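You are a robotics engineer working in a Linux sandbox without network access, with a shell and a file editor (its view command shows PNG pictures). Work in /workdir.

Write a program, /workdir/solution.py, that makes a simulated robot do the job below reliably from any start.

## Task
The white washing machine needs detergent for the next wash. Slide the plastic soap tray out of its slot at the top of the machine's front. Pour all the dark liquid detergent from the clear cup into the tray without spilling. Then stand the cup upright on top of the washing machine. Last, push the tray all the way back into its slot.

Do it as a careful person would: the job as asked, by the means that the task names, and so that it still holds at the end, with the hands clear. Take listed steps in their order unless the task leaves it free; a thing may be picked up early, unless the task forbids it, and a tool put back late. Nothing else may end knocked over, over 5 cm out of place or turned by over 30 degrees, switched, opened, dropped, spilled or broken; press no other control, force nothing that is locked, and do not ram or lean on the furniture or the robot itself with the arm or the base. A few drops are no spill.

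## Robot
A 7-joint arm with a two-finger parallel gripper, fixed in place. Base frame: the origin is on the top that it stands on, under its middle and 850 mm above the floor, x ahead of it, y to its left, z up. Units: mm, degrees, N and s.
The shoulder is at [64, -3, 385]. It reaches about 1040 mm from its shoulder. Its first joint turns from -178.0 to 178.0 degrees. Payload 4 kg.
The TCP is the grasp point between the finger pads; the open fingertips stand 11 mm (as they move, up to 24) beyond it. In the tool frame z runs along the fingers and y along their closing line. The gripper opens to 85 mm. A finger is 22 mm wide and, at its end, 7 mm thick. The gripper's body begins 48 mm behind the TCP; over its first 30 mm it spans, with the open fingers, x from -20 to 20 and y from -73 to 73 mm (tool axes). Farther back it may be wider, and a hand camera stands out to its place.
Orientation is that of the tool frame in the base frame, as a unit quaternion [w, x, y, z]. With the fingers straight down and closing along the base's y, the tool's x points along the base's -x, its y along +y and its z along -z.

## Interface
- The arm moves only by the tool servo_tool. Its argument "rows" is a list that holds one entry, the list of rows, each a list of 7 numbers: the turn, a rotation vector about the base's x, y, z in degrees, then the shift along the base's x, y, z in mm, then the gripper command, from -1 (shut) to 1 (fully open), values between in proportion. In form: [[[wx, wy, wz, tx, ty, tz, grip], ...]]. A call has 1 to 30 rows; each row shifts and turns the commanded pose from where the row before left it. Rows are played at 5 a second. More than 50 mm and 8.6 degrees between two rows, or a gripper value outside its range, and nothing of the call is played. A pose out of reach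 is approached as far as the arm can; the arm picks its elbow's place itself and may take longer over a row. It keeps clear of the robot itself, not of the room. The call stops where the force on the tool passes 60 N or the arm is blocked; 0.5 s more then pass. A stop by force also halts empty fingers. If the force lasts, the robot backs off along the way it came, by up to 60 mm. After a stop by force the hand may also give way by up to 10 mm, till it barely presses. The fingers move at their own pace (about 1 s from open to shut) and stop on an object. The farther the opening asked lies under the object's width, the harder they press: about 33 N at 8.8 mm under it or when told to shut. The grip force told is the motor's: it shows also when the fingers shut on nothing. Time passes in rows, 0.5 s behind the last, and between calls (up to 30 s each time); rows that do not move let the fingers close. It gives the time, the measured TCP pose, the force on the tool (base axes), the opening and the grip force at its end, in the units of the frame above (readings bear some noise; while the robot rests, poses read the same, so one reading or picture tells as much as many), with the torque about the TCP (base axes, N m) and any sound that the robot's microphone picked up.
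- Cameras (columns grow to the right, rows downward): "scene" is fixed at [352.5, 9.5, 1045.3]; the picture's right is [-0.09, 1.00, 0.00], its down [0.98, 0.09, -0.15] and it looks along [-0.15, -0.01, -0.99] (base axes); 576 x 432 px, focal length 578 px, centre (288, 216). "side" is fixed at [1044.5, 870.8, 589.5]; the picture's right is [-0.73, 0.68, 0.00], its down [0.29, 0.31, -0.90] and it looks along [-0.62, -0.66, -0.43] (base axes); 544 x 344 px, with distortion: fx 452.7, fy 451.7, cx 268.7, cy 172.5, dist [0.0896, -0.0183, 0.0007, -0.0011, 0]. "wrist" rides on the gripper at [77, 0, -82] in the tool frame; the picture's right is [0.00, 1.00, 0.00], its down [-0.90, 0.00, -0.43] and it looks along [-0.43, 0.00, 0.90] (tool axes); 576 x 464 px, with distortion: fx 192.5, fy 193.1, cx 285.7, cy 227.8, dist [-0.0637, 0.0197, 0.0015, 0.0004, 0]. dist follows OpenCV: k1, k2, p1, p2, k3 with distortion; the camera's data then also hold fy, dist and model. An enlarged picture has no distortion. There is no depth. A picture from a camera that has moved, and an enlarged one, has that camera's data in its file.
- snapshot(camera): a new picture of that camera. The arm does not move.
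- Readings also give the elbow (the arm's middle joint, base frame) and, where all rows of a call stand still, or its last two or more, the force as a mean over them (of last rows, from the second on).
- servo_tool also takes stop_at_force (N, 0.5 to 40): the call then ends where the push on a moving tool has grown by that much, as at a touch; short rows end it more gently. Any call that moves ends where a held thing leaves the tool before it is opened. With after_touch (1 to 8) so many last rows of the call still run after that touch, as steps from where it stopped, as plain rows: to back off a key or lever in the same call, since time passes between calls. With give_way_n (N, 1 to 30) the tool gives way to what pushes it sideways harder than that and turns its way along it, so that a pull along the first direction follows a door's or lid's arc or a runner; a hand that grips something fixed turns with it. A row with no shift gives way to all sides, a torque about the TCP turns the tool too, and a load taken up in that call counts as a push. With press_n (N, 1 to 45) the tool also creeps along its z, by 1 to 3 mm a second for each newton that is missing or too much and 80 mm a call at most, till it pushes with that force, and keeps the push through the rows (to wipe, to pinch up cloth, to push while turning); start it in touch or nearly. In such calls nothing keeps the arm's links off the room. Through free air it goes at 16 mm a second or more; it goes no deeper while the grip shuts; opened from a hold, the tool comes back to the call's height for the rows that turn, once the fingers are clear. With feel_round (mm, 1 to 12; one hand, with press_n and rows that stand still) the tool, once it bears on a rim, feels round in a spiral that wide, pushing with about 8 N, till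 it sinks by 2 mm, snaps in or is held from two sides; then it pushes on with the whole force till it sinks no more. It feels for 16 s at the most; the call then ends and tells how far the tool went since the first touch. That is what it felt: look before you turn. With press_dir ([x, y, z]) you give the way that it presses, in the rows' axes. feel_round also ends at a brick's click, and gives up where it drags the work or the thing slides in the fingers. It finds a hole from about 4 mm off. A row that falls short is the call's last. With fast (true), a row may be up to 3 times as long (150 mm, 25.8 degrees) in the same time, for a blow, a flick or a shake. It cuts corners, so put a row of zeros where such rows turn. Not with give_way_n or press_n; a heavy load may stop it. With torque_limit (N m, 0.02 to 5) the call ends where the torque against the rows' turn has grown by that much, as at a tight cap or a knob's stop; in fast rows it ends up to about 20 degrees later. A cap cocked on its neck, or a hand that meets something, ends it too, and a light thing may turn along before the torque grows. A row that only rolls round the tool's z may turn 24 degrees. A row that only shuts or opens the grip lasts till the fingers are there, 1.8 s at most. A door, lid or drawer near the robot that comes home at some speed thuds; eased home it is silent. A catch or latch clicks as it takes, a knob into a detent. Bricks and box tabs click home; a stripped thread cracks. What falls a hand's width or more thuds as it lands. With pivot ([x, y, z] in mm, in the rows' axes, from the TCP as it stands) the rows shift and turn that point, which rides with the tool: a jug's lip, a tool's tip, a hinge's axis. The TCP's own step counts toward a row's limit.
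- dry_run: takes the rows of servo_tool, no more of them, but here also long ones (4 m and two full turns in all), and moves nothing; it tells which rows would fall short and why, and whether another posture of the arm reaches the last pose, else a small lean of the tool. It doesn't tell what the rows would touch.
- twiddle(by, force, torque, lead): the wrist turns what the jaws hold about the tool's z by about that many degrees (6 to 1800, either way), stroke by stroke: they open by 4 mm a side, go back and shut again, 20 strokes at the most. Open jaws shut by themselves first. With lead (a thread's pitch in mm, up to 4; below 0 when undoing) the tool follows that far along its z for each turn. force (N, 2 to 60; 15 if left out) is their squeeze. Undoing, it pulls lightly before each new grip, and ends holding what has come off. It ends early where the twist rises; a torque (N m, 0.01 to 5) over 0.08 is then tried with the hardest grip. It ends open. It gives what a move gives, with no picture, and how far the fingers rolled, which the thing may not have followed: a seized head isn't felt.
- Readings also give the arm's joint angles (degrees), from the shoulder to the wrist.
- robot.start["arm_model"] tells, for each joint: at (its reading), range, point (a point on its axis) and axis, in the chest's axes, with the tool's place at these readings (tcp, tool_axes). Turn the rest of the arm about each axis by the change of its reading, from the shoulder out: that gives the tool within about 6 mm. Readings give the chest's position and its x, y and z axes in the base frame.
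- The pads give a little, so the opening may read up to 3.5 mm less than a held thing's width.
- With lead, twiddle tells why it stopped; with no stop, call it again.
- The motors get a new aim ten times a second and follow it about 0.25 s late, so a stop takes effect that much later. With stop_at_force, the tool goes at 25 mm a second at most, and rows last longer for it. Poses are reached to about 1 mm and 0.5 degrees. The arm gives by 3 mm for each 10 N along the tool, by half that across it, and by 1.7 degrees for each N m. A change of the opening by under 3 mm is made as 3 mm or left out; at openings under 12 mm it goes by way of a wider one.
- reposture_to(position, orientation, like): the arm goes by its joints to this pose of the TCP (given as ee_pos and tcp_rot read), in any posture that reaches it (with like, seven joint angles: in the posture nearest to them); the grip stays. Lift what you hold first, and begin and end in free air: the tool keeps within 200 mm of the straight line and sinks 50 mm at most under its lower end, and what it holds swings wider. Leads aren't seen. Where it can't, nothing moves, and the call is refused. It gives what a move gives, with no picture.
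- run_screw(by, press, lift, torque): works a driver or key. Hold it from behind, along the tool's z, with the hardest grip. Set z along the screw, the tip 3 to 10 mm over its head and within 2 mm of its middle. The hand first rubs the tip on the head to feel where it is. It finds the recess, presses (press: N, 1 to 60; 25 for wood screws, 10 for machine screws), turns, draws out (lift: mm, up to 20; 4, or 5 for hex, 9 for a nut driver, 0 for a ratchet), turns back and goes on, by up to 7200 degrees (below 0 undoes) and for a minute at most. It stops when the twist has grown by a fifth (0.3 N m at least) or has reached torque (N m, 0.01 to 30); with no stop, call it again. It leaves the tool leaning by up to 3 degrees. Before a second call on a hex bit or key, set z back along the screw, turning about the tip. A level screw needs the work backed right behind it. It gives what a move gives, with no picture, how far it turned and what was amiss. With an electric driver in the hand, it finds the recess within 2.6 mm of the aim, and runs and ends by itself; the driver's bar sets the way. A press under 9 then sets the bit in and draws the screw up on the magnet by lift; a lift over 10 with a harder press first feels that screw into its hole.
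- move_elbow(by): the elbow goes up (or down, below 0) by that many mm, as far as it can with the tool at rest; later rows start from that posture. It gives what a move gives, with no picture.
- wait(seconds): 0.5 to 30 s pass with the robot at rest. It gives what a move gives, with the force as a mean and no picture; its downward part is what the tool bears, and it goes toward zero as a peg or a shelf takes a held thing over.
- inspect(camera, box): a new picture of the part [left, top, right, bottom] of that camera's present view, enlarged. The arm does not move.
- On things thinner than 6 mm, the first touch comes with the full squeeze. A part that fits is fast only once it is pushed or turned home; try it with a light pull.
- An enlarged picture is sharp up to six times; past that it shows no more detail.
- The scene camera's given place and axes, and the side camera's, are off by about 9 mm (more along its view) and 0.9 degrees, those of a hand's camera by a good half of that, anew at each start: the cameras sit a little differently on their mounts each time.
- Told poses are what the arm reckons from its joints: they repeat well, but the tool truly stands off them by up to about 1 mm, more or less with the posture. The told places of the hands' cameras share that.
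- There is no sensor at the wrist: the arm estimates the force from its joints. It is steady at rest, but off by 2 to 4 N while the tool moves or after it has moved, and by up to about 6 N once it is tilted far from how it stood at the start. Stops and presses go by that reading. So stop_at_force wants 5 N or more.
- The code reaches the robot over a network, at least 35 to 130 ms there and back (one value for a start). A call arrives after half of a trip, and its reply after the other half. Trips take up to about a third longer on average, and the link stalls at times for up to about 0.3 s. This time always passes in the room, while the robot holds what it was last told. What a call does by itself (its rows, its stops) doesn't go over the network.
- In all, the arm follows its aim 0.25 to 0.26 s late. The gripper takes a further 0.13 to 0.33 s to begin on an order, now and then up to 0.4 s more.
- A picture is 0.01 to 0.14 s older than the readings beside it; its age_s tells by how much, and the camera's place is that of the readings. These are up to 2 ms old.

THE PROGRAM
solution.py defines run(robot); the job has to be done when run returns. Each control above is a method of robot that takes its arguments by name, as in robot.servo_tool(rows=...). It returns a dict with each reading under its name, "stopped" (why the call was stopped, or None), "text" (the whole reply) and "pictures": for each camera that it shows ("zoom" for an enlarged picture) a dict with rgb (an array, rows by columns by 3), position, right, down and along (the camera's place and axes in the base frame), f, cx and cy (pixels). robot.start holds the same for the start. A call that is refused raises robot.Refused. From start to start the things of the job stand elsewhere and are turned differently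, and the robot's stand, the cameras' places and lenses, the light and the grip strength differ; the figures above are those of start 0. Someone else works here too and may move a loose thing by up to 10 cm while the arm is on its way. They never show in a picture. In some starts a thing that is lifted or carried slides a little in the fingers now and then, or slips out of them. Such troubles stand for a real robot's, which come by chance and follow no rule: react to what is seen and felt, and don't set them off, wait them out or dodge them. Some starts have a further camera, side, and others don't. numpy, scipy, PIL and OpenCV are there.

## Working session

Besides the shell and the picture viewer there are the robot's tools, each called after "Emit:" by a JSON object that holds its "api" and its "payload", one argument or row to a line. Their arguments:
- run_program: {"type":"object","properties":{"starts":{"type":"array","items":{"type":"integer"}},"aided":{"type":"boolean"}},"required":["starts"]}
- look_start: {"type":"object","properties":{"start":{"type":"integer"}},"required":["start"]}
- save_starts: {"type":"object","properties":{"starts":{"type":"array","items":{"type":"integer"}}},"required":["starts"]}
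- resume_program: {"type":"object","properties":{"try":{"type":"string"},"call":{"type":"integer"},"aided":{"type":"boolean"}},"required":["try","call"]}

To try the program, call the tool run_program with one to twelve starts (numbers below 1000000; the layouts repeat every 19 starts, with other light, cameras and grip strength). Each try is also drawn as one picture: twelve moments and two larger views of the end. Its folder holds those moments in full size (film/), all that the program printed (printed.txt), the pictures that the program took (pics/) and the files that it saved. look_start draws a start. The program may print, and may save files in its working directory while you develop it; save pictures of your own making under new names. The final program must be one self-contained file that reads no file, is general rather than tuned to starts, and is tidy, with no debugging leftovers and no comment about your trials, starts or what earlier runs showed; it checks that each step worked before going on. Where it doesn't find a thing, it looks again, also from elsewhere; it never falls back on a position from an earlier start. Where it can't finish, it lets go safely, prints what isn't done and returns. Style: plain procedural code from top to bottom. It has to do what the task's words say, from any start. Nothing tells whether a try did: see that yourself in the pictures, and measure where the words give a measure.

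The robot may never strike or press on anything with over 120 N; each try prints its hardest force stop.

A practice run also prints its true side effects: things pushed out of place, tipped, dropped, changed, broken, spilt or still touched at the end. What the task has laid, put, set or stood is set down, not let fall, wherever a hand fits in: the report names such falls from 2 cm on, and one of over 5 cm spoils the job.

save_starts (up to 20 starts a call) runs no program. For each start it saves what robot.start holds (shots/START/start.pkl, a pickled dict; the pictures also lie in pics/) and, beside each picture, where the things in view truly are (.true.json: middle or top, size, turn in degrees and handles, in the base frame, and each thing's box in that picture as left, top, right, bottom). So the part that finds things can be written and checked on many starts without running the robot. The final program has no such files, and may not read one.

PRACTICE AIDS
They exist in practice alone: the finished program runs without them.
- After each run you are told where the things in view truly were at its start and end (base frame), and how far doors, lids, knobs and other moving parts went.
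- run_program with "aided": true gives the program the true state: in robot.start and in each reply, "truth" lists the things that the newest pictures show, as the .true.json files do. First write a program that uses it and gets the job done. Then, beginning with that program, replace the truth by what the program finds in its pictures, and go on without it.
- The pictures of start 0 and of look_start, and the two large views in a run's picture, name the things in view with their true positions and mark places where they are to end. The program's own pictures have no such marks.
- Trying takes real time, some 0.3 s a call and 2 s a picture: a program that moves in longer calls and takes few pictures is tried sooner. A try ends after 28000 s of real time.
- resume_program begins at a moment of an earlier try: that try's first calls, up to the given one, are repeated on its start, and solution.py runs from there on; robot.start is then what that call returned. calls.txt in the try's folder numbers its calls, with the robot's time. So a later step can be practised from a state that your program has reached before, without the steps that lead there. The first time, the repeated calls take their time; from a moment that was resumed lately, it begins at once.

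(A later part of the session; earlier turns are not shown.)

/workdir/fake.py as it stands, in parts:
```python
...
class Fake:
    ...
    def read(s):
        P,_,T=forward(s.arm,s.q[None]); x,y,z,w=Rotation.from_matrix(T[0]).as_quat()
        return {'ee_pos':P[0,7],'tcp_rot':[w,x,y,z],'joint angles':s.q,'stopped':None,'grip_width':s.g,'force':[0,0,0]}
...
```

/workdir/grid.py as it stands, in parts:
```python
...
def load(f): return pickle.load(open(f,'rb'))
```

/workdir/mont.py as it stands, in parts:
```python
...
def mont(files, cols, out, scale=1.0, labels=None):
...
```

```bash
cd /workdir && cat fake.py mont.py grid.py lib0.py; nproc; free -g; ls runs; ls runs/009_start0 | head -80
```

```text
# kinematic stand-in for the robot, for checking the planner without the simulator
import sys, json, pickle, time, numpy as np
src=''.join(open('src/'+f).read() for f in ['a_head.py','b_plan.py','d_job.py'])
exec(src)
class Fake:
    class Refused(Exception): pass
    def __init__(s,start): s.start=start; s.arm=arm_model(start); s.q=np.array(start['joint angles']); s.g=85.2; s.Q=[]
    def read(s):
        P,_,T=forward(s.arm,s.q[None]); x,y,z,w=Rotation.from_matrix(T[0]).as_quat()
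        return {'ee_pos':P[0,7],'tcp_rot':[w,x,y,z],'joint angles':s.q,'stopped':None,'grip_width':s.g,'force':[0,0,0]}
    def servo_tool(s,rows,**kw):
        P,_,T=forward(s.arm,s.q[None]); p,T=P[0,7],T[0]
        for r in rows[0]:
            p=p+r[3:6]; T=Rotation.from_rotvec(np.radians(r[:3])).as_matrix()@T
            s.q=inverse(s.arm,s.q[None],p[None],T[None],3)[0][0]; s.Q.append(s.q)
            s.g=max((r[6]+1)*42.6, 28 if p[2]<-70 else 72 if p[2]>0 and abs(T[2,1])<.05 and T[2,0]>.5 else 0)
        return s.read()
    def reposture_to(s,position,orientation,like): s.q=np.array(like); return s.read()
    def wait(s,seconds): return s.read()
def DEBUG(*a): pass
PULLTEST=DEBUG
_post=postures
def postures(job,paths,costs,*a):
    w=_post(job,paths,costs,*a); f=sys._getframe(1).f_code.co_name
    if f!='go_over_tray' or not w: print(' ',f[:9],len(w),'%.1f(%.1f) #%d'%(w[0][0],costs[w[0][1]],w[0][1]) if w else None,end=';')
    return w
def trial(i,cup=None):
    st=pickle.load(open(f'shots/{i}/start.pkl','rb')); T=json.load(open(f'shots/{i}/pics/000_scene.true.json'))['things']
    t=[x for x in T if 'top' in x['name']][0]; c=np.array([x for x in T if 'cup' in x['name']][0]['centre'])*[1,1,0.]
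    rb=Fake(st); job={"robot": rb, "reading": st, "arm": arm_model(st), "opening": FULL_OPENING,"tray_out": 0.0, "clutter": []}
    job['aim']=pose_now(job); job['washer']=washer_at(*t['top'][:2],t['yaw'])
    if cup is not None: c=to_base(job['washer'],[*cup,0])
    print(i,'robot',to_washer(job['washer'],[0,0,0])[:2].round(),'cup',to_washer(job['washer'],c)[:2].round(),end=' ')
    t0=time.time()
    try:
        if cup is None:
            go_over_tray(job); pull_handle(job); job['tray_out']=25; go_over_tray(job); pull_handle(job); job['tray_out']=75; go_over_tray(job); draw_tray_out(job)
        job['tray_out']=200; go_over_tray(job)
        az,pitch=go_before_cup(job,c); p,T=grasp_pose(c,az,pitch); print(' grasp',round(az-azimuth_of(c-job['arm']['foot'])),pitch,end=' ')
        move(job,p-STAND_OFF*T[:,2],T); move(job,p,T); held=held_as_grasped(c,p,T); shift(job,25*UP)
        cost,carry,tip=plan_pour(job,joints_now(job),held); print('pour %.1f'%cost,end=' ')
        follow(job,*carry); follow(job,*tip); follow(job,tip[0][::-1],tip[1][::-1])
        stand_cup(job,held)
        if cup is None: push_tray_home(job)
    except (RuntimeError,TypeError) as e: print('FAIL',e)
    print('   %.0fs'%(time.time()-t0))
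if __name__=='__main__':
    for i in map(int,sys.argv[1:]): trial(i)
import sys, cv2, numpy as np
def mont(files, cols, out, scale=1.0, labels=None):
    ims=[cv2.imread(f) if isinstance(f,str) else f for f in files]
    h=max(i.shape[0] for i in ims); w=max(i.shape[1] for i in ims)
    rows=(len(ims)+cols-1)//cols
    M=np.zeros((rows*h,cols*w,3),np.uint8)
    for k,i in enumerate(ims):
        r,c=divmod(k,cols); i=i.copy()
        cv2.putText(i,str(labels[k] if labels else k),(5,20),0,0.7,(0,0,255),2)
        M[r*h:r*h+i.shape[0],c*w:c*w+i.shape[1]]=i
    if scale!=1: M=cv2.resize(M,None,fx=scale,fy=scale,interpolation=cv2.INTER_AREA)
    cv2.imwrite(out,M)
if __name__=='__main__':
    mont(sys.argv[4:],int(sys.argv[2]),sys.argv[1],float(sys.argv[3]),[f.split('/')[-1][:12] for f in sys.argv[4:]])
exec(open('lib0.py').read())
import cv2
from mont import mont
def rect(pic,o,a,b,ra,rb,s=2,step=20):
    A,B=np.meshgrid(np.arange(ra[0],ra[1],np.sign(ra[1]-ra[0])/s),np.arange(rb[0],rb[1],np.sign(rb[1]-rb[0])/s))
    uv=project(pic,np.array(o)+A[...,None]*np.array(a)+B[...,None]*np.array(b)).astype(np.float32)
    im=cv2.remap(np.ascontiguousarray(pic['rgb'][...,::-1]),uv[...,0],uv[...,1],cv2.INTER_CUBIC)
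    ov=im.copy()
    for v in range(int(np.ceil(min(ra)/step))*step,int(max(ra))+1,step):
        x=int(abs(v-ra[0])*s); cv2.line(ov,(x,0),(x,9999),(0,0,255),1); cv2.putText(im,str(v),(x+1,im.shape[0]-4),0,0.35,(0,255,255),1)
    for v in range(int(np.ceil(min(rb)/step))*step,int(max(rb))+1,step):
        y=int(abs(v-rb[0])*s); cv2.line(ov,(0,y),(9999,y),(0,0,255),1); cv2.putText(im,str(v),(1,y-2),0,0.35,(0,255,255),1)
    return cv2.addWeighted(im,.7,ov,.3,0)
def load(f): return pickle.load(open(f,'rb'))
import numpy as np, pickle
from scipy.spatial.transform import Rotation as R
np.set_printoptions(precision=2,suppress=True,linewidth=200)
UP=np.array([0,0,1.])
def unit(v):
    v=np.asarray(v,float); return v/np.linalg.norm(v,axis=-1,keepdims=True)
def quat(M):
    q=R.from_matrix(M).as_quat(); return [float(q[3]),float(q[0]),float(q[1]),float(q[2])]
def rot(r):
    q=r['tcp_rot']; return R.from_quat([q[1],q[2],q[3],q[0]]).as_matrix()
def turn(axis,deg): return R.from_rotvec(unit(axis)*np.radians(deg)).as_matrix()
def arm_of(start):
    m=start['arm_model']; c=np.array(start['chest position'])
    P=np.array(m['point'])+c; A=unit(m['axis'])
    K=np.array([np.cross(np.eye(3),a) for a in A])
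    return dict(P=P,A=A,K=K,KK=K@K,at=np.array(m['at']),tcp=np.array(m['tcp'])+c,T=R.from_matrix(np.array(m['tool_axes']).T).as_matrix(),lo=np.array(m['range'])[:,0],hi=np.array(m['range'])[:,1])
def fk(arm,q):
    q=np.atleast_2d(q); n=len(q); d=np.radians(q-arm['at'])
    M=np.tile(np.eye(3),(n,1,1)); p=np.tile(arm['P'][0],(n,1)); P=np.zeros((n,8,3)); A=np.zeros((n,7,3))
    nxt=np.vstack([arm['P'][1:],arm['tcp']])
    for j in range(7):
        P[:,j]=p; A[:,j]=M@arm['A'][j]
        M=M@(np.eye(3)+np.sin(d[:,j])[:,None,None]*arm['K'][j]+(1-np.cos(d[:,j]))[:,None,None]*arm['KK'][j])
        p=p+M@(nxt[j]-arm['P'][j])
    P[:,7]=p
    return P,A,M@arm['T']
def ik(arm,q,pos,T,its=60,margin=3):
    q=np.array(np.atleast_2d(q),float)
    for i in range(its):
        P,A,M=fk(arm,q)
        e=np.concatenate([(pos-P[:,7])/300,R.from_matrix(T@M.transpose(0,2,1)).as_rotvec()],1)
        J=np.concatenate([np.cross(A,P[:,7:]-P[:,:7])/300,A],2).transpose(0,2,1)
        dq=(J.transpose(0,2,1)@np.linalg.solve(J@J.transpose(0,2,1)+1e-3*np.eye(6),e[...,None]))[...,0]
        dq*=np.minimum(1,0.4/np.abs(dq).max(1,keepdims=True).clip(1e-9))
        q=np.clip(q+np.degrees(dq),arm['lo']+margin,arm['hi']-margin)
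    return q,np.linalg.norm(e,axis=1)*300
def best_ik(arm,pos,T,q0,n=200):
    rng=np.random.default_rng(0)
    s=rng.uniform(arm['lo'],arm['hi'],(n,7)); s[:,1]=rng.uniform(0,90,n); s[:,2]*=0.5; s[:,0]=np.degrees(np.arctan2(pos[1],pos[0]))+rng.uniform(-50,50,n); s[0]=q0
    q,e=ik(arm,s,pos,T)
    P,A,M=fk(arm,q)
    c=np.where(e<1,0,1e6)-P[:,3,2]+0.3*np.abs(q-q0).sum(1)+20*np.maximum(0,15-np.minimum(q-arm['lo'],arm['hi']-q)).sum(1)
    i=c.argmin()
    return q[i] if e[i]<1 else None
def frame(z,xhint):
    z=unit(z); y=unit(np.cross(z,xhint)); return np.column_stack([np.cross(y,z),y,z])
CAMP=np.array([77,0,-82.]); CAMR=np.array([[0,1,0],[-.903,0,-.43],[-.43,0,.903]]).T
def cam_pose(eye,at,uphint):
    a=unit(np.array(at,float)-eye); r=unit(np.cross(a,uphint)); C=np.column_stack([r,np.cross(a,r),a])
    T=R.from_matrix(C@CAMR.T).as_matrix(); return np.array(eye)-T@CAMP,T
S={}
def begin(robot):
    S.update(robot=robot,r=robot.start,arm=None,log=[],g=1.0)
    S['arm']=arm_of(robot.start if 'arm_model' in robot.start else pickle.load(open('/workdir/shots/0/start.pkl','rb')))
def note(r,tag=''):
    S['r']=r
    print(tag,'t',r['time_s'],'p',r['ee_pos'],'F',r['force'],'w',r['grip_width'],r['grip_force'],'q',r['joint angles'],r['stopped'] or '',{k:v for k,v in r.items() if k not in ('stopped','text','time_s','ee_pos','tcp_rot','force','ft_torque','grip_width','grip_force','joint angles','elbow',"joints allow a turn about the tool's z of",'chest position','chest axes','truth','pictures')} or '')
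    return r
def jump(pos,T,q=None):
    pos=np.array(pos,float)
    if q is None: q=best_ik(S['arm'],pos,T,np.array(S['r']['joint angles']))
    if q is None: print('no ik',pos); return None
    try: r=S['robot'].reposture_to(position=pos.tolist(),orientation=quat(T),like=q.tolist())
    except S['robot'].Refused as e: print('refused',e); return None
    print('   wanted',q)
    return note(r,'jump')
def move(pos=None,T=None,g=None,step=30,dstep=6,hold=0,**kw):
    r=S['r']; p0=np.array(r['ee_pos']); T0=rot(r)
    if g is not None: S['g']=g
    d=np.zeros(3) if pos is None else np.array(pos)-p0
    w=np.zeros(3) if T is None else np.degrees(R.from_matrix(T@T0.T).as_rotvec())
    n=max(1,int(np.ceil(max(np.linalg.norm(d)/step,np.linalg.norm(w)/dstep))))
    rows=[[*(w/n).tolist(),*(d/n).tolist(),S['g']]]*n+[[0,0,0,0,0,0,S['g']]]*hold
    for i in range(0,len(rows),30):
        r=note(S['robot'].servo_tool(rows=[rows[i:i+30]],**kw),'move')
        if r['stopped']: break
    return r
def project(pic,X):
    d=np.asarray(X,float)-pic['position']; z=d@pic['along']; x=d@pic['right']/z; y=d@pic['down']/z
    if pic.get('dist') is not None:
        k1,k2,p1,p2,k3=pic['dist']; r2=x*x+y*y; s=1+k1*r2+k2*r2*r2+k3*r2**3
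        x,y=x*s+2*p1*x*y+p2*(r2+2*x*x),y*s+p1*(r2+2*y*y)+2*p2*x*y
    return np.stack([pic['cx']+pic['f']*x,pic['cy']+pic.get('fy',pic['f'])*y],-1)
def zoom(cam,X,mm):
    pic=S['robot'].snapshot(camera=cam)['pictures'][cam]
    u,v=project(pic,X); h=mm/2*pic['f']/np.linalg.norm(X-pic['position']); H,W=pic['rgb'].shape[:2]
    return S['robot'].inspect(camera=cam,box=[int(max(0,u-h)),int(max(0,v-h*H/W)),int(min(W,u+h)),int(min(H,v+h*H/W))])
def truth(name,r=None):
    return [t for t in (r or S['robot'].start)['truth'] if name in t['name']][0]
def keep(r,name):
    pic=list(r['pictures'].values())[0]
    pickle.dump(dict(pic=pic,r={k:v for k,v in S['r'].items() if k!='pictures'}),open(name+'.pkl','wb'))
def washer(robot):
    t=truth('washer top'); return np.array(t['top']),turn(UP,t['yaw'])
def aim(psi,th): 
    psi,th=np.radians([psi,th]); return np.array([np.sin(psi)*np.cos(th),np.cos(psi)*np.cos(th),-np.sin(th)])
def gw(mm): return mm/85.2*2-1
2
               total        used        free      shared  buff/cache   available
Mem:               3           0           3           0           0           3
Swap:              0           0           0
002_start7
003_start7
004_start7
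005_start7
006_start7
007_start7
008_start2
009_start0
009_start11
009_start12
009_start18
009_start5
009_start9
calls.txt
film
film.png
k001_tray.pkl
k002_fingers.pkl
k003_tray.pkl
k004_tray.pkl
k005_scene.pkl
k006_cup.pkl
k007_cup.pkl
k008_cup.pkl
k009_cup.pkl
k010_lift.pkl
k011_carried.pkl
k012_pour.pkl
k013_place.pkl
k014_place.pkl
k015_tray.pkl
pics
printed.txt
solution.py
```

```bash
cd /workdir && python3 mont.py v/a.png 4 0.8 $(for i in 0 1 2 3 4 5 6 7 8 9 10 11; do echo shots/$i/pics/000_scene.png; done) && python3 mont.py v/b.png 4 0.8 $(for i in 12 13 14 15 16 17 18; do echo shots/$i/pics/000_scene.png; done); cat shots/0/pics/000_scene.true.json | head -c 2500; python3 -c "
import pickle
s=pickle.load(open('shots/0/start.pkl','rb')); print(s.keys()); print({k:v for k,v in s['pictures']['wrist'].items() if k!='rgb'}); print({k:v for k,v in s['pictures']['scene'].items() if k!='rgb'})"
```

```text
{"time_s": 0.0, "things": [{"name": "apron washer soap drawer", "centre": [366.0, 93.0, -80.0], "handles": [[370.0, 198.0, -99.0]], "moves": "slides", "axis": [0.0, 1.0, 0.0], "now": 0.0, "shut_open": [0.0, 200.0], "box": [374, 288, 386, 352]}, {"name": "blending cup", "centre": [440.0, -266.0, 48.0], "size": [80.0, 78.0, 95.0], "yaw": -2.0, "tilt": 0, "foot_top_z": [0.0, 95.0], "box": [85, 316, 144, 367]}, {"name": "apron washer top", "top": [180.0, -105.0, 0.0], "size": [580.0, 530.0], "yaw": 180.0}, {"name": "apron washer program dial", "centre": [185.0, 184.0, -73.0], "handles": [[185.0, 186.0, -73.0]], "moves": "turns", "axis": [0.0, -1.0, 0.0], "pivot": [185.0, 174.0, -73.0], "now": -0.0, "shut_open": [0.0, 315.0], "box": [381, 210, 391, 237]}, {"name": "apron dryer start button", "centre": [545.0, 196.0, -89.0], "handles": [[545.0, 198.0, -89.0]], "moves": "slides",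 "axis": [0.0, -1.0, 0.0], "now": -0.0, "shut_open": [0.0, 2.0]}]}dict_keys(['stopped', 'text', 'time_s', 'ee_pos', 'tcp_rot', 'force', 'ft_torque', 'grip_width', 'grip_force', 'joint angles', 'elbow', 'chest position', 'chest axes', 'pictures', 'arm_model'])
{'position': array([263.7, 429.3, 313.6]), 'right': array([ 2.0e-04,  1.0e+00, -1.2e-03]), 'down': array([9.032e-01, 3.000e-04, 4.291e-01]), 'along': array([ 0.4291, -0.0012, -0.9032]), 'f': 192.5, 'cx': 285.7, 'cy': 227.8, 'fy': 193.1, 'dist': array([-0.0637,  0.0197,  0.0015,  0.0004,  0.    ]), 'model': 'radial', 'age_s': 0.024}
{'position': array([ 352.5,    9.5, 1045.3]), 'right': array([-0.0941,  0.9956,  0.    ]), 'down': array([ 0.9844,  0.0931, -0.1491]), 'along': array([-0.1484, -0.014 , -0.9888]), 'f': 578.3, 'cx': 288.0, 'cy': 216.0, 'age_s': 0.023}
```

View /workdir/v/a.png

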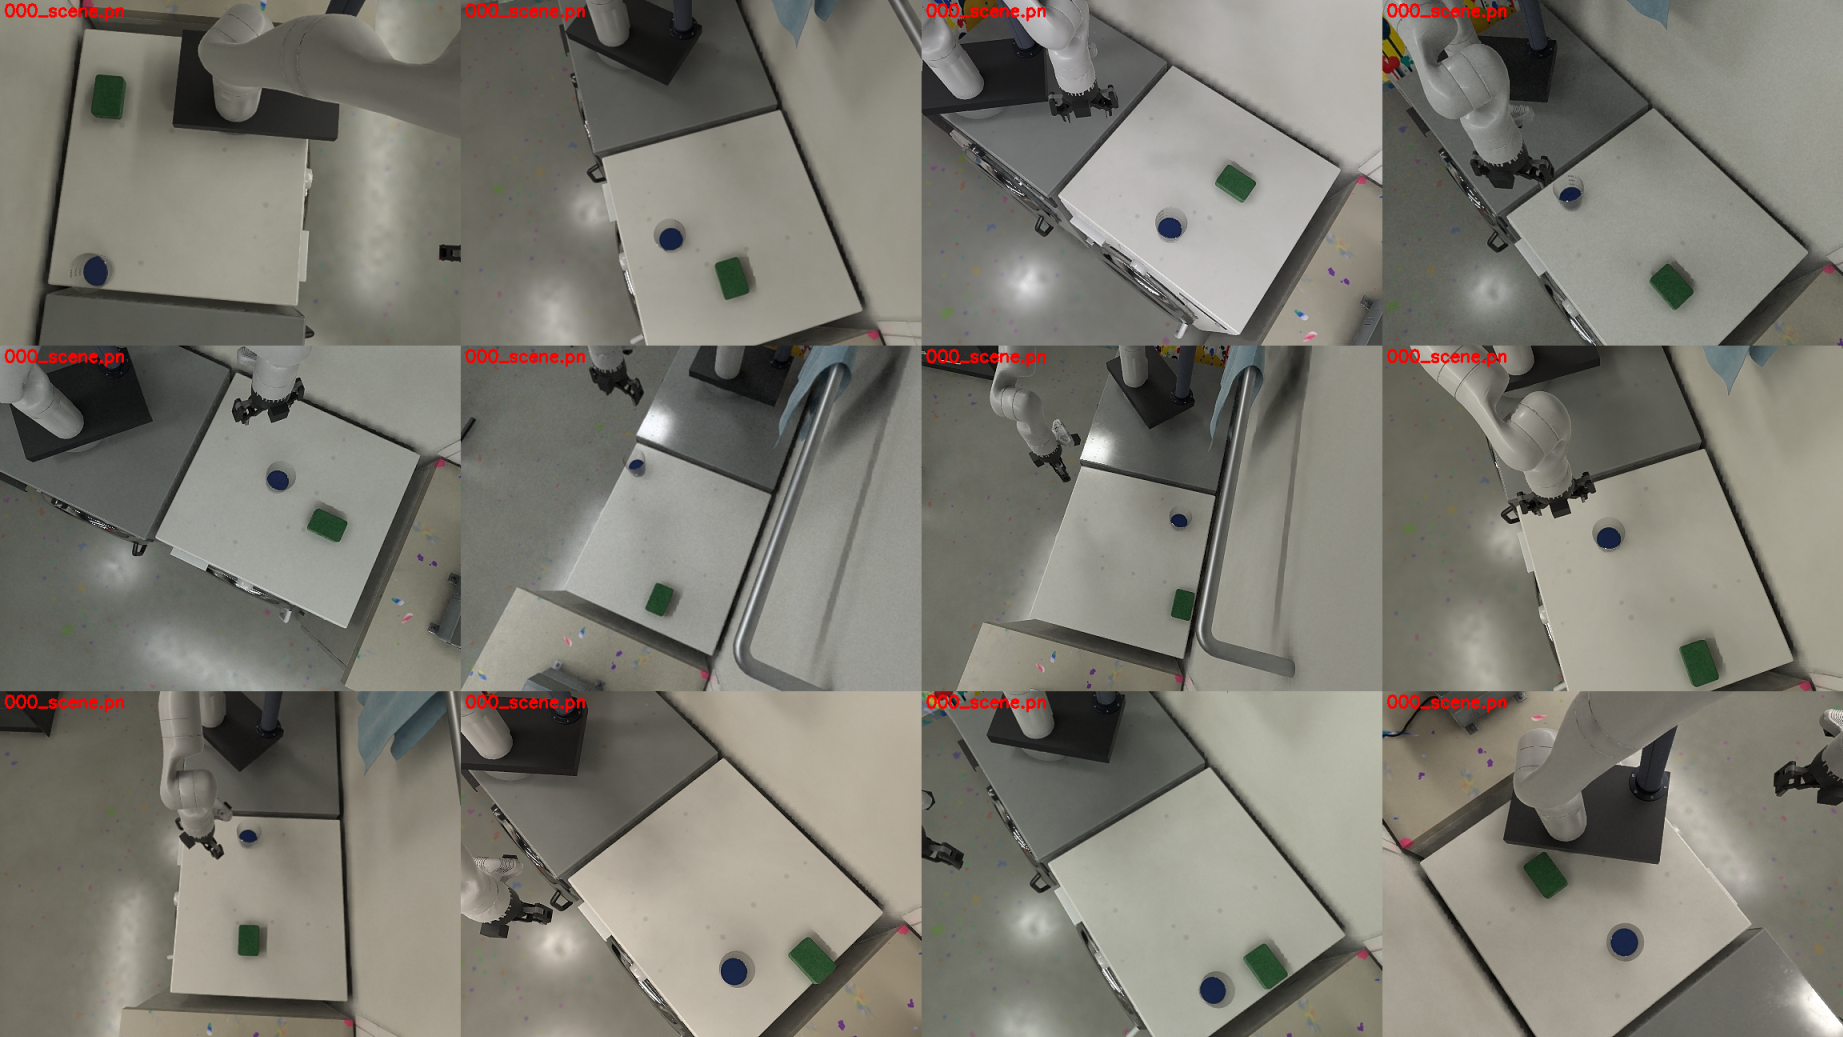

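View /workdir/v/b.png

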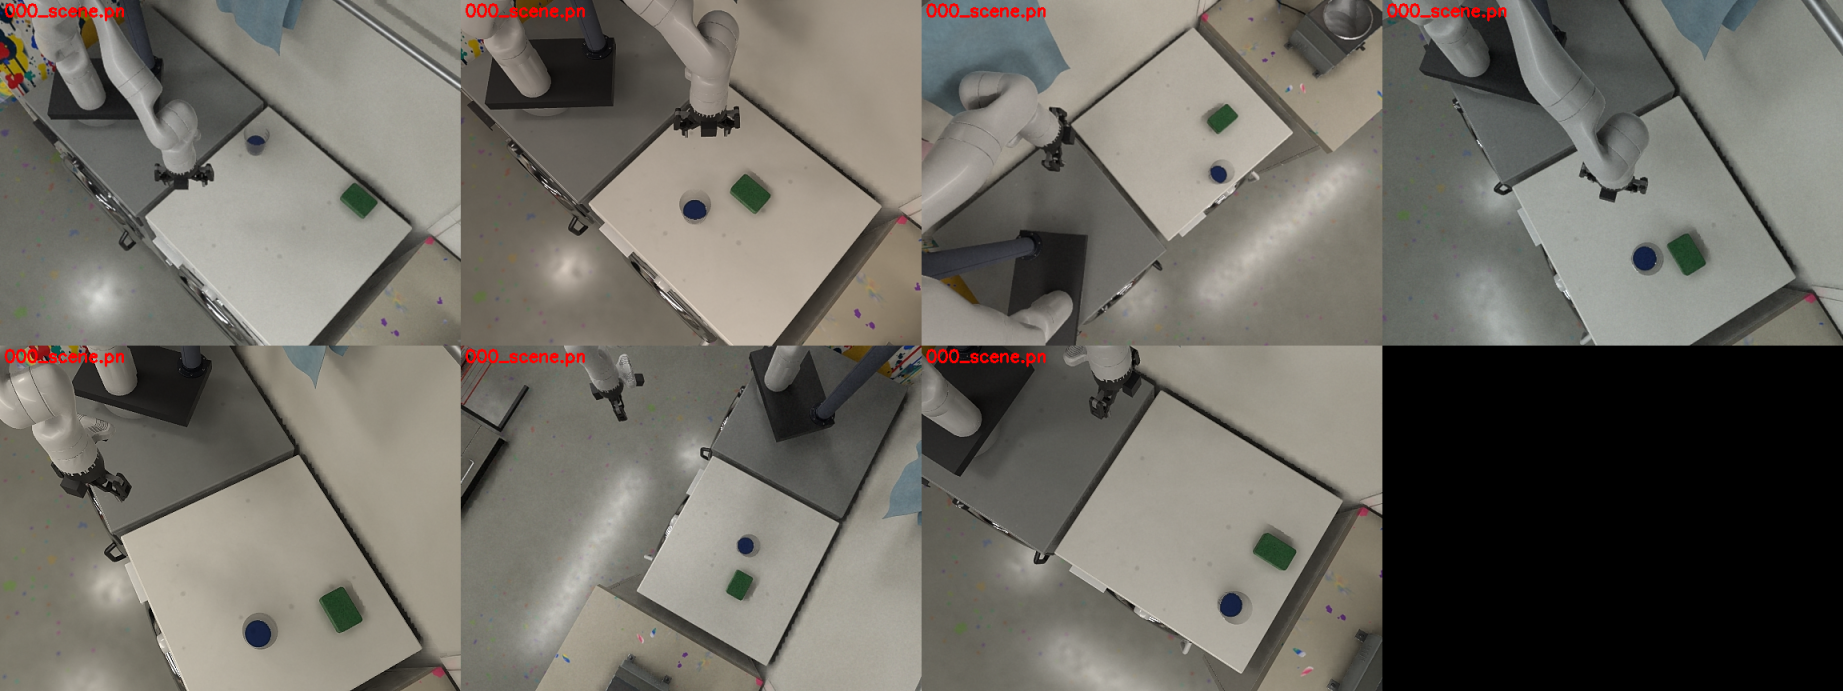

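Emit:
{"api": "save_starts", "payload": {
  "starts": [19,20,21,22,23,24,25,26,27,28,29,30,31,32,33,34,35,36,37,38]
}}

```text
shots/19: start.pkl, pics/000_scene.true.json, pics/000_wrist.true.json, pics/000_side.true.json
shots/20: start.pkl, pics/000_scene.true.json, pics/000_wrist.true.json, pics/000_side.true.json
shots/21: start.pkl, pics/000_scene.true.json, pics/000_wrist.true.json, pics/000_side.true.json
shots/22: start.pkl, pics/000_scene.true.json, pics/000_wrist.true.json, pics/000_side.true.json
shots/23: start.pkl, pics/000_scene.true.json, pics/000_wrist.true.json, pics/000_side.true.json
shots/24: start.pkl, pics/000_scene.true.json, pics/000_wrist.true.json, pics/000_side.true.json
shots/25: start.pkl, pics/000_scene.true.json, pics/000_wrist.true.json, pics/000_side.true.json
shots/26: start.pkl, pics/000_scene.true.json, pics/000_wrist.true.json, pics/000_side.true.json
shots/27: start.pkl, pics/000_scene.true.json, pics/000_wrist.true.json, pics/000_side.true.json
shots/28: start.pkl, pics/000_scene.true.json, pics/000_wrist.true.json, pics/000_side.true.json
shots/29: start.pkl, pics/000_scene.true.json, pics/000_wrist.true.json, pics/000_side.true.json
shots/30: start.pkl, pics/000_scene.true.json, pics/000_wrist.true.json, pics/000_side.true.json
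shots/31: start.pkl, pics/000_scene.true.json, pics/000_wrist.true.json, pics/000_side.true.json
shots/32: start.pkl, pics/000_scene.true.json, pics/000_wrist.true.json, pics/000_side.true.json
shots/33: start.pkl, pics/000_scene.true.json, pics/000_wrist.true.json, pics/000_side.true.json
shots/34: start.pkl, pics/000_scene.true.json, pics/000_wrist.true.json, pics/000_side.true.json
shots/35: start.pkl, pics/000_scene.true.json, pics/000_wrist.true.json, pics/000_side.true.json
shots/36: start.pkl, pics/000_scene.true.json, pics/000_wrist.true.json, pics/000_side.true.json
shots/37: start.pkl, pics/000_scene.true.json, pics/000_wrist.true.json, pics/000_side.true.json
shots/38: start.pkl, pics/000_scene.true.json, pics/000_wrist.true.json, pics/000_side.true.json
```

Emit:
{"api": "save_starts", "payload": {
  "starts": [39,40,41,42,43,44,45,46,47,48,49,50,51,52,53,54,55,56,57,68]
}}

```text
shots/39: start.pkl, pics/000_scene.true.json, pics/000_wrist.true.json, pics/000_side.true.json
shots/40: start.pkl, pics/000_scene.true.json, pics/000_wrist.true.json, pics/000_side.true.json
shots/41: start.pkl, pics/000_scene.true.json, pics/000_wrist.true.json, pics/000_side.true.json
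shots/42: start.pkl, pics/000_scene.true.json, pics/000_wrist.true.json, pics/000_side.true.json
shots/43: start.pkl, pics/000_scene.true.json, pics/000_wrist.true.json, pics/000_side.true.json
shots/44: start.pkl, pics/000_scene.true.json, pics/000_wrist.true.json, pics/000_side.true.json
shots/45: start.pkl, pics/000_scene.true.json, pics/000_wrist.true.json, pics/000_side.true.json
shots/46: start.pkl, pics/000_scene.true.json, pics/000_wrist.true.json, pics/000_side.true.json
shots/47: start.pkl, pics/000_scene.true.json, pics/000_wrist.true.json, pics/000_side.true.json
shots/48: start.pkl, pics/000_scene.true.json, pics/000_wrist.true.json, pics/000_side.true.json
shots/49: start.pkl, pics/000_scene.true.json, pics/000_wrist.true.json, pics/000_side.true.json
shots/50: start.pkl, pics/000_scene.true.json, pics/000_wrist.true.json, pics/000_side.true.json
shots/51: start.pkl, pics/000_scene.true.json, pics/000_wrist.true.json, pics/000_side.true.json
shots/52: start.pkl, pics/000_scene.true.json, pics/000_wrist.true.json, pics/000_side.true.json
shots/53: start.pkl, pics/000_scene.true.json, pics/000_wrist.true.json, pics/000_side.true.json
shots/54: start.pkl, pics/000_scene.true.json, pics/000_wrist.true.json, pics/000_side.true.json
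shots/55: start.pkl, pics/000_scene.true.json, pics/000_wrist.true.json, pics/000_side.true.json
shots/56: start.pkl, pics/000_scene.true.json, pics/000_wrist.true.json, pics/000_side.true.json
shots/57: start.pkl, pics/000_scene.true.json, pics/000_wrist.true.json, pics/000_side.true.json
shots/68: start.pkl, pics/000_scene.true.json, pics/000_wrist.true.json, pics/000_side.true.json
```

```bash
cd /workdir && python3 mont.py v/a.png 6 0.55 $(for i in $(seq 19 42); do echo shots/$i/pics/000_scene.png; done); python3 - <<'E'
import json,pickle,numpy as np,os
from scipy.spatial.transform import Rotation as R
ids=sorted(map(int,os.listdir('shots')),key=lambda i:(i%19,i))
for i in ids:
    T=json.load(open(f'shots/{i}/pics/000_scene.true.json'))['things']; st=pickle.load(open(f'shots/{i}/start.pkl','rb'))
    t=[x for x in T if 'top' in x['name']][0]; c=[x for x in T if 'cup' in x['name']]
    M=R.from_euler('z',t['yaw'],degrees=True).as_matrix(); w=lambda p:(np.array(p)-t['top'])@M
    print(i%19,i,t['yaw'],'robot',w([0,0,0])[:2].round(),'cup',w(c[0]['centre'])[:2].round() if c else None,c[0]['size'] if c else '', 'ee',w(st['ee_pos']).round(),'cam',w(st['pictures']['scene']['position']).round(), 'side' in st['pictures'])
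E
```

```text
0 0 180.0 robot [ 180. -105.] cup [-260.  161.] [80.0, 78.0, 95.0] ee [-161. -534.  232.] cam [-172. -115. 1045.] True
0 19 180.0 robot [ 180. -105.] cup [-260.  161.] [80.0, 78.0, 95.0] ee [-266. -416.  271.] cam [-192.   77.  990.] True
0 38 180.0 robot [ 180. -105.] cup [-260.  161.] [80.0, 78.0, 95.0] ee [-269. -429.  261.] cam [-136.    3. 1012.] True
0 57 180.0 robot [ 180. -105.] cup [-260.  161.] [80.0, 78.0, 95.0] ee [-363. -126.  268.] cam [  42. -430.  978.] True
1 1 45.0 robot [-670. -105.] cup [  -8. -147.] [80.0, 78.0, 95.0] ee [-395. -574.  274.] cam [ 189. -147. 1094.] True
1 20 45.0 robot [-670. -105.] cup [  -8. -147.] [80.0, 78.0, 95.0] ee [-316. -518.  246.] cam [ 240.  -31. 1051.] True
1 39 45.0 robot [-670. -105.] cup [  -8. -147.] [80.0, 78.0, 95.0] ee [-234. -226.  276.] cam [-137.  104. 1068.] True
2 2 45.0 robot [-720. -156.] cup [  11. -170.] [80.0, 78.0, 95.0] ee [-277. -116.  240.] cam [ 109. -389. 1019.] True
2 21 45.0 robot [-720. -156.] cup [  11. -170.] [80.0, 78.0, 95.0] ee [-364. -566.  306.] cam [-125.  117. 1094.] True
2 40 45.0 robot [-720. -156.] cup [  11. -170.] [80.0, 78.0, 95.0] ee [-286. -414.  262.] cam [-320.   49. 1412.] True
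3 3 45.0 robot [-720.  -55.] cup [-217. -111.] [80.0, 78.0, 95.0] ee [-200. -215.  311.] cam [ 175. -278. 1030.] True
3 22 45.0 robot [-720.  -55.] cup [-217. -111.] [80.0, 78.0, 95.0] ee [-177.  -68.  247.] cam [ 106. -324. 1037.] True
3 41 45.0 robot [-720.  -55.] cup [-217. -111.] [80.0, 78.0, 95.0] ee [-353. -457.  279.] cam [ 247.  -28. 1028.] True
4 4 45.0 robot [-670.  -55.] cup [-49.  17.] [80.0, 78.0, 95.0] ee [-144.   79.  286.] cam [ -79. -246. 1075.] True
4 23 45.0 robot [-670.  -55.] cup [-49.  17.] [80.0, 78.0, 95.0] ee [-192. -312.  295.] cam [ 265.  -26. 1017.] True
4 42 45.0 robot [-670.  -55.] cup [-49.  17.] [80.0, 78.0, 95.0] ee [-203. -403.  264.] cam [-208. -118. 1080.] True
5 5 0.0 robot [-720.  -55.] cup [-197. -223.] [80.0, 78.0, 95.0] ee [-298. -272.  280.] cam [ 135.  127. 1034.] True
5 24 0.0 robot [-720.  -55.] cup [-197. -223.] [80.0, 78.0, 95.0] ee [-111. -114.  233.] cam [-350. -135. 1049.] True
5 43 0.0 robot [-720.  -55.] cup [-197. -223.] [80.0, 78.0, 95.0] ee [-186. -156.  302.] cam [ 166.  107. 1030.] True
6 6 45.0 robot [-720. -105.] cup [-153.  158.] [80.0, 78.0, 95.0] ee [-188. -259.  202.] cam [ 144.  132. 1033.] True
6 25 45.0 robot [-720. -105.] cup [-153.  158.] [80.0, 78.0, 95.0] ee [-202. -267.  311.] cam [  92. -311. 1045.] True
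6 44 45.0 robot [-720. -105.] cup [-153.  158.] [80.0, 78.0, 95.0] ee [-356. -539.  208.] cam [-235.   86. 1087.] True
7 7 0.0 robot [-720. -155.] cup [-128.  -67.] [80.0, 78.0, 95.0] ee [-176. -152.  270.] cam [ 100. -137. 1068.] True
7 26 0.0 robot [-720. -155.] cup [-128.  -67.] [80.0, 78.0, 95.0] ee [-192.   46.  235.] cam [ -50. -259. 1073.] True
7 45 0.0 robot [-720. -155.] cup [-128.  -67.] [80.0, 78.0, 95.0] ee [-184. -242.  240.] cam [ 329.  -23. 1367.] True
8 8 45.0 robot [-670. -155.] cup [-209.  -50.] [80.0, 78.0, 95.0] ee [-127. -180.  213.] cam [ 154.  -84. 1056.] True
8 27 45.0 robot [-670. -155.] cup [-209.  -50.] [80.0, 78.0, 95.0] ee [-127. -178.  287.] cam [-238.   95. 1061.] True
8 46 45.0 robot [-670. -155.] cup [-209.  -50.] [80.0, 78.0, 95.0] ee [-190. -460.  254.] cam [-113.   16. 1088.] True
9 9 45.0 robot [-720. -156.] cup [ 156. -113.] [80.0, 78.0, 95.0] ee [-205. -385.  211.] cam [ 145. -233. 1048.] True
9 28 45.0 robot [-720. -156.] cup [ 156. -113.] [80.0, 78.0, 95.0] ee [-156.  -88.  273.] cam [ 181. -491. 1346.] True
9 47 45.0 robot [-720. -156.] cup [ 156. -113.] [80.0, 78.0, 95.0] ee [-224. -164.  254.] cam [ 172.   95. 1033.] True
10 10 45.0 robot [-670.  -55.] cup [217. -97.] [80.0, 78.0, 95.0] ee [-300. -444.  296.] cam [ 155. -226. 1045.] True
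10 29 45.0 robot [-670.  -55.] cup [218. -98.] [80.0, 78.0, 95.0] ee [-321. -407.  296.] cam [-284.    6. 1063.] True
10 48 45.0 robot [-670.  -55.] cup [217. -97.] [80.0, 78.0, 95.0] ee [-348. -458.  285.] cam [ 127. -101. 1067.] True
11 11 -135.0 robot [ 180. -105.] cup [-149.   -9.] [80.0, 78.0, 95.0] ee [-132. -443.  242.] cam [-145.   16.  993.] True
11 30 -135.0 robot [ 180. -105.] cup [-149.   -9.] [80.0, 78.0, 95.0] ee [-358. -141.  219.] cam [ -67. -308. 1008.] True
11 49 -135.0 robot [ 180. -105.] cup [-149.   -9.] [80.0, 78.0, 95.0] ee [-265.   -8.  291.] cam [   2. -191. 1009.] True
11 68 -135.0 robot [ 180. -105.] cup [-149.   -9.] [80.0, 78.0, 95.0] ee [-344. -248.  310.] cam [-255.  101.  977.] True
12 12 45.0 robot [-720. -105.] cup [-222.  132.] [80.0, 78.0, 95.0] ee [-204. -160.  244.] cam [ 201. -385. 1371.] True
12 31 45.0 robot [-720. -105.] cup [-222.  132.] [80.0, 78.0, 95.0] ee [-362. -477.  230.] cam [ -74. -424. 1047.] True
12 50 45.0 robot [-720. -105.] cup [-222.  132.] [80.0, 78.0, 95.0] ee [-174. -203.  306.] cam [  30.  145. 1052.] True
13 13 45.0 robot [-670. -105.] cup [-64. -95.] [80.0, 78.0, 95.0] ee [-142.   25.  217.] cam [ 106. -295. 1045.] True
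13 32 45.0 robot [-670. -105.] cup [-64. -95.] [80.0, 78.0, 95.0] ee [-181. -223.  202.] cam [ 125. -125. 1063.] True
13 51 45.0 robot [-670. -105.] cup [-64. -94.] [80.0, 78.0, 95.0] ee [-281. -505.  264.] cam [-311. -396. 1045.] True
14 14 45.0 robot [-721. -155.] cup [ -19. -213.] [80.0, 78.0, 95.0] ee [-341.  105.  311.] cam [-293. -189. 1063.] True
14 33 45.0 robot [-720. -156.] cup [ -18. -214.] [80.0, 78.0, 95.0] ee [-338. -653.  202.] cam [-148. -407. 1139.] True
14 52 45.0 robot [-720. -156.] cup [ -18. -214.] [80.0, 78.0, 95.0] ee [-281. -494.  279.] cam [ 270. -263. 1024.] True
15 15 45.0 robot [-670. -155.] cup [ 52. -56.] [80.0, 78.0, 95.0] ee [-138.  -47.  211.] cam [  -9. -136. 1084.] True
15 34 45.0 robot [-670. -155.] cup [ 52. -56.] [80.0, 78.0, 95.0] ee [-258. -318.  281.] cam [ 115. -342. 1032.] True
15 53 45.0 robot [-670. -155.] cup [ 52. -56.] [80.0, 78.0, 95.0] ee [-215. -452.  279.] cam [ 153. -217. 1052.] True
16 16 45.0 robot [-720.  -55.] cup [ 89. -69.] [80.0, 78.0, 95.0] ee [-296. -247.  272.] cam [ 141. -170. 1056.] True
16 35 45.0 robot [-720.  -55.] cup [ 89. -69.] [80.0, 78.0, 95.0] ee [-176.   98.  208.] cam [ 148. -305. 1032.] True
16 54 45.0 robot [-720.  -55.] cup [ 89. -69.] [80.0, 78.0, 95.0] ee [-164. -221.  248.] cam [  74.  144. 1044.] True
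17 17 45.0 robot [-670. -155.] cup [-47.  -3.] [80.0, 78.0, 95.0] ee [-230. -591.  227.] cam [  52. -161. 1130.] True
17 36 45.0 robot [-670. -155.] cup [-47.  -3.] [80.0, 78.0, 95.0] ee [-243. -200.  232.] cam [ -25. -210. 1079.] True
17 55 45.0 robot [-670. -155.] cup [-47.  -3.] [80.0, 78.0, 95.0] ee [-261. -383.  293.] cam [-224. -230. 1071.] True
18 18 0.0 robot [-720. -105.] cup [ 175. -138.] [80.0, 78.0, 95.0] ee [-312.  106.  269.] cam [ -58. -151. 1086.] True
18 37 0.0 robot [-720. -105.] cup [ 175. -138.] [80.0, 78.0, 95.0] ee [-157.  -72.  300.] cam [ -56. -442. 1021.] True
18 56 0.0 robot [-720. -105.] cup [ 175. -138.] [80.0, 78.0, 95.0] ee [-272. -472.  248.] cam [-211. -221. 1084.] True
```

View /workdir/v/a.png

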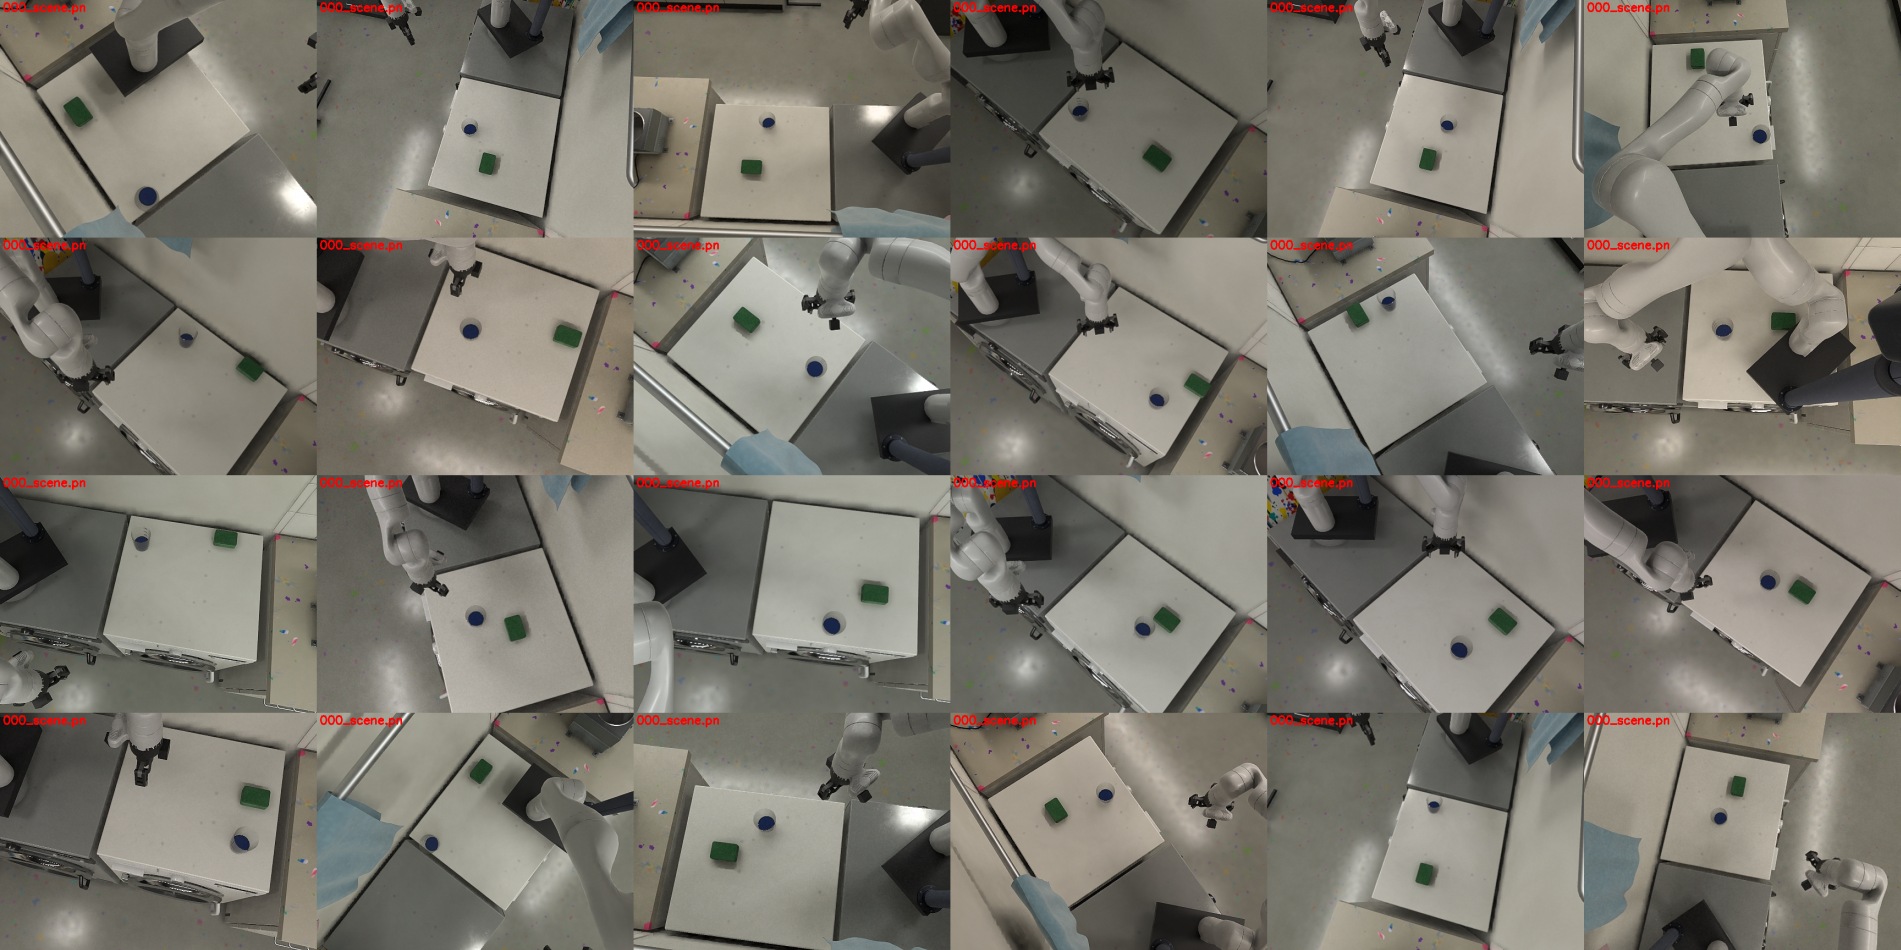

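```bash
cd /workdir && python3 - <<'E'
exec(open('grid.py').read())
import glob
ims=[];lab=[]
for d in ['009_start0','009_start5','009_start11','009_start12']:
    fs=sorted(glob.glob(f'runs/{d}/k*_tray.pkl'))[:3]+glob.glob(f'runs/{d}/k*_fingers.pkl')
    for f in fs:
        ims.append(np.ascontiguousarray(load(f)['pic']['rgb'][...,::-1])); lab.append(f[9:-4])
print([i.shape for i in ims])
mont(ims,4,'v/a.png',0.8,lab)
E
```

```text
[(464, 576, 3), (464, 576, 3), (464, 576, 3), (461, 576, 3), (464, 576, 3), (464, 576, 3), (464, 576, 3), (461, 576, 3), (464, 576, 3), (464, 576, 3), (464, 576, 3), (461, 576, 3), (464, 576, 3), (464, 576, 3), (464, 576, 3), (461, 576, 3)]
```

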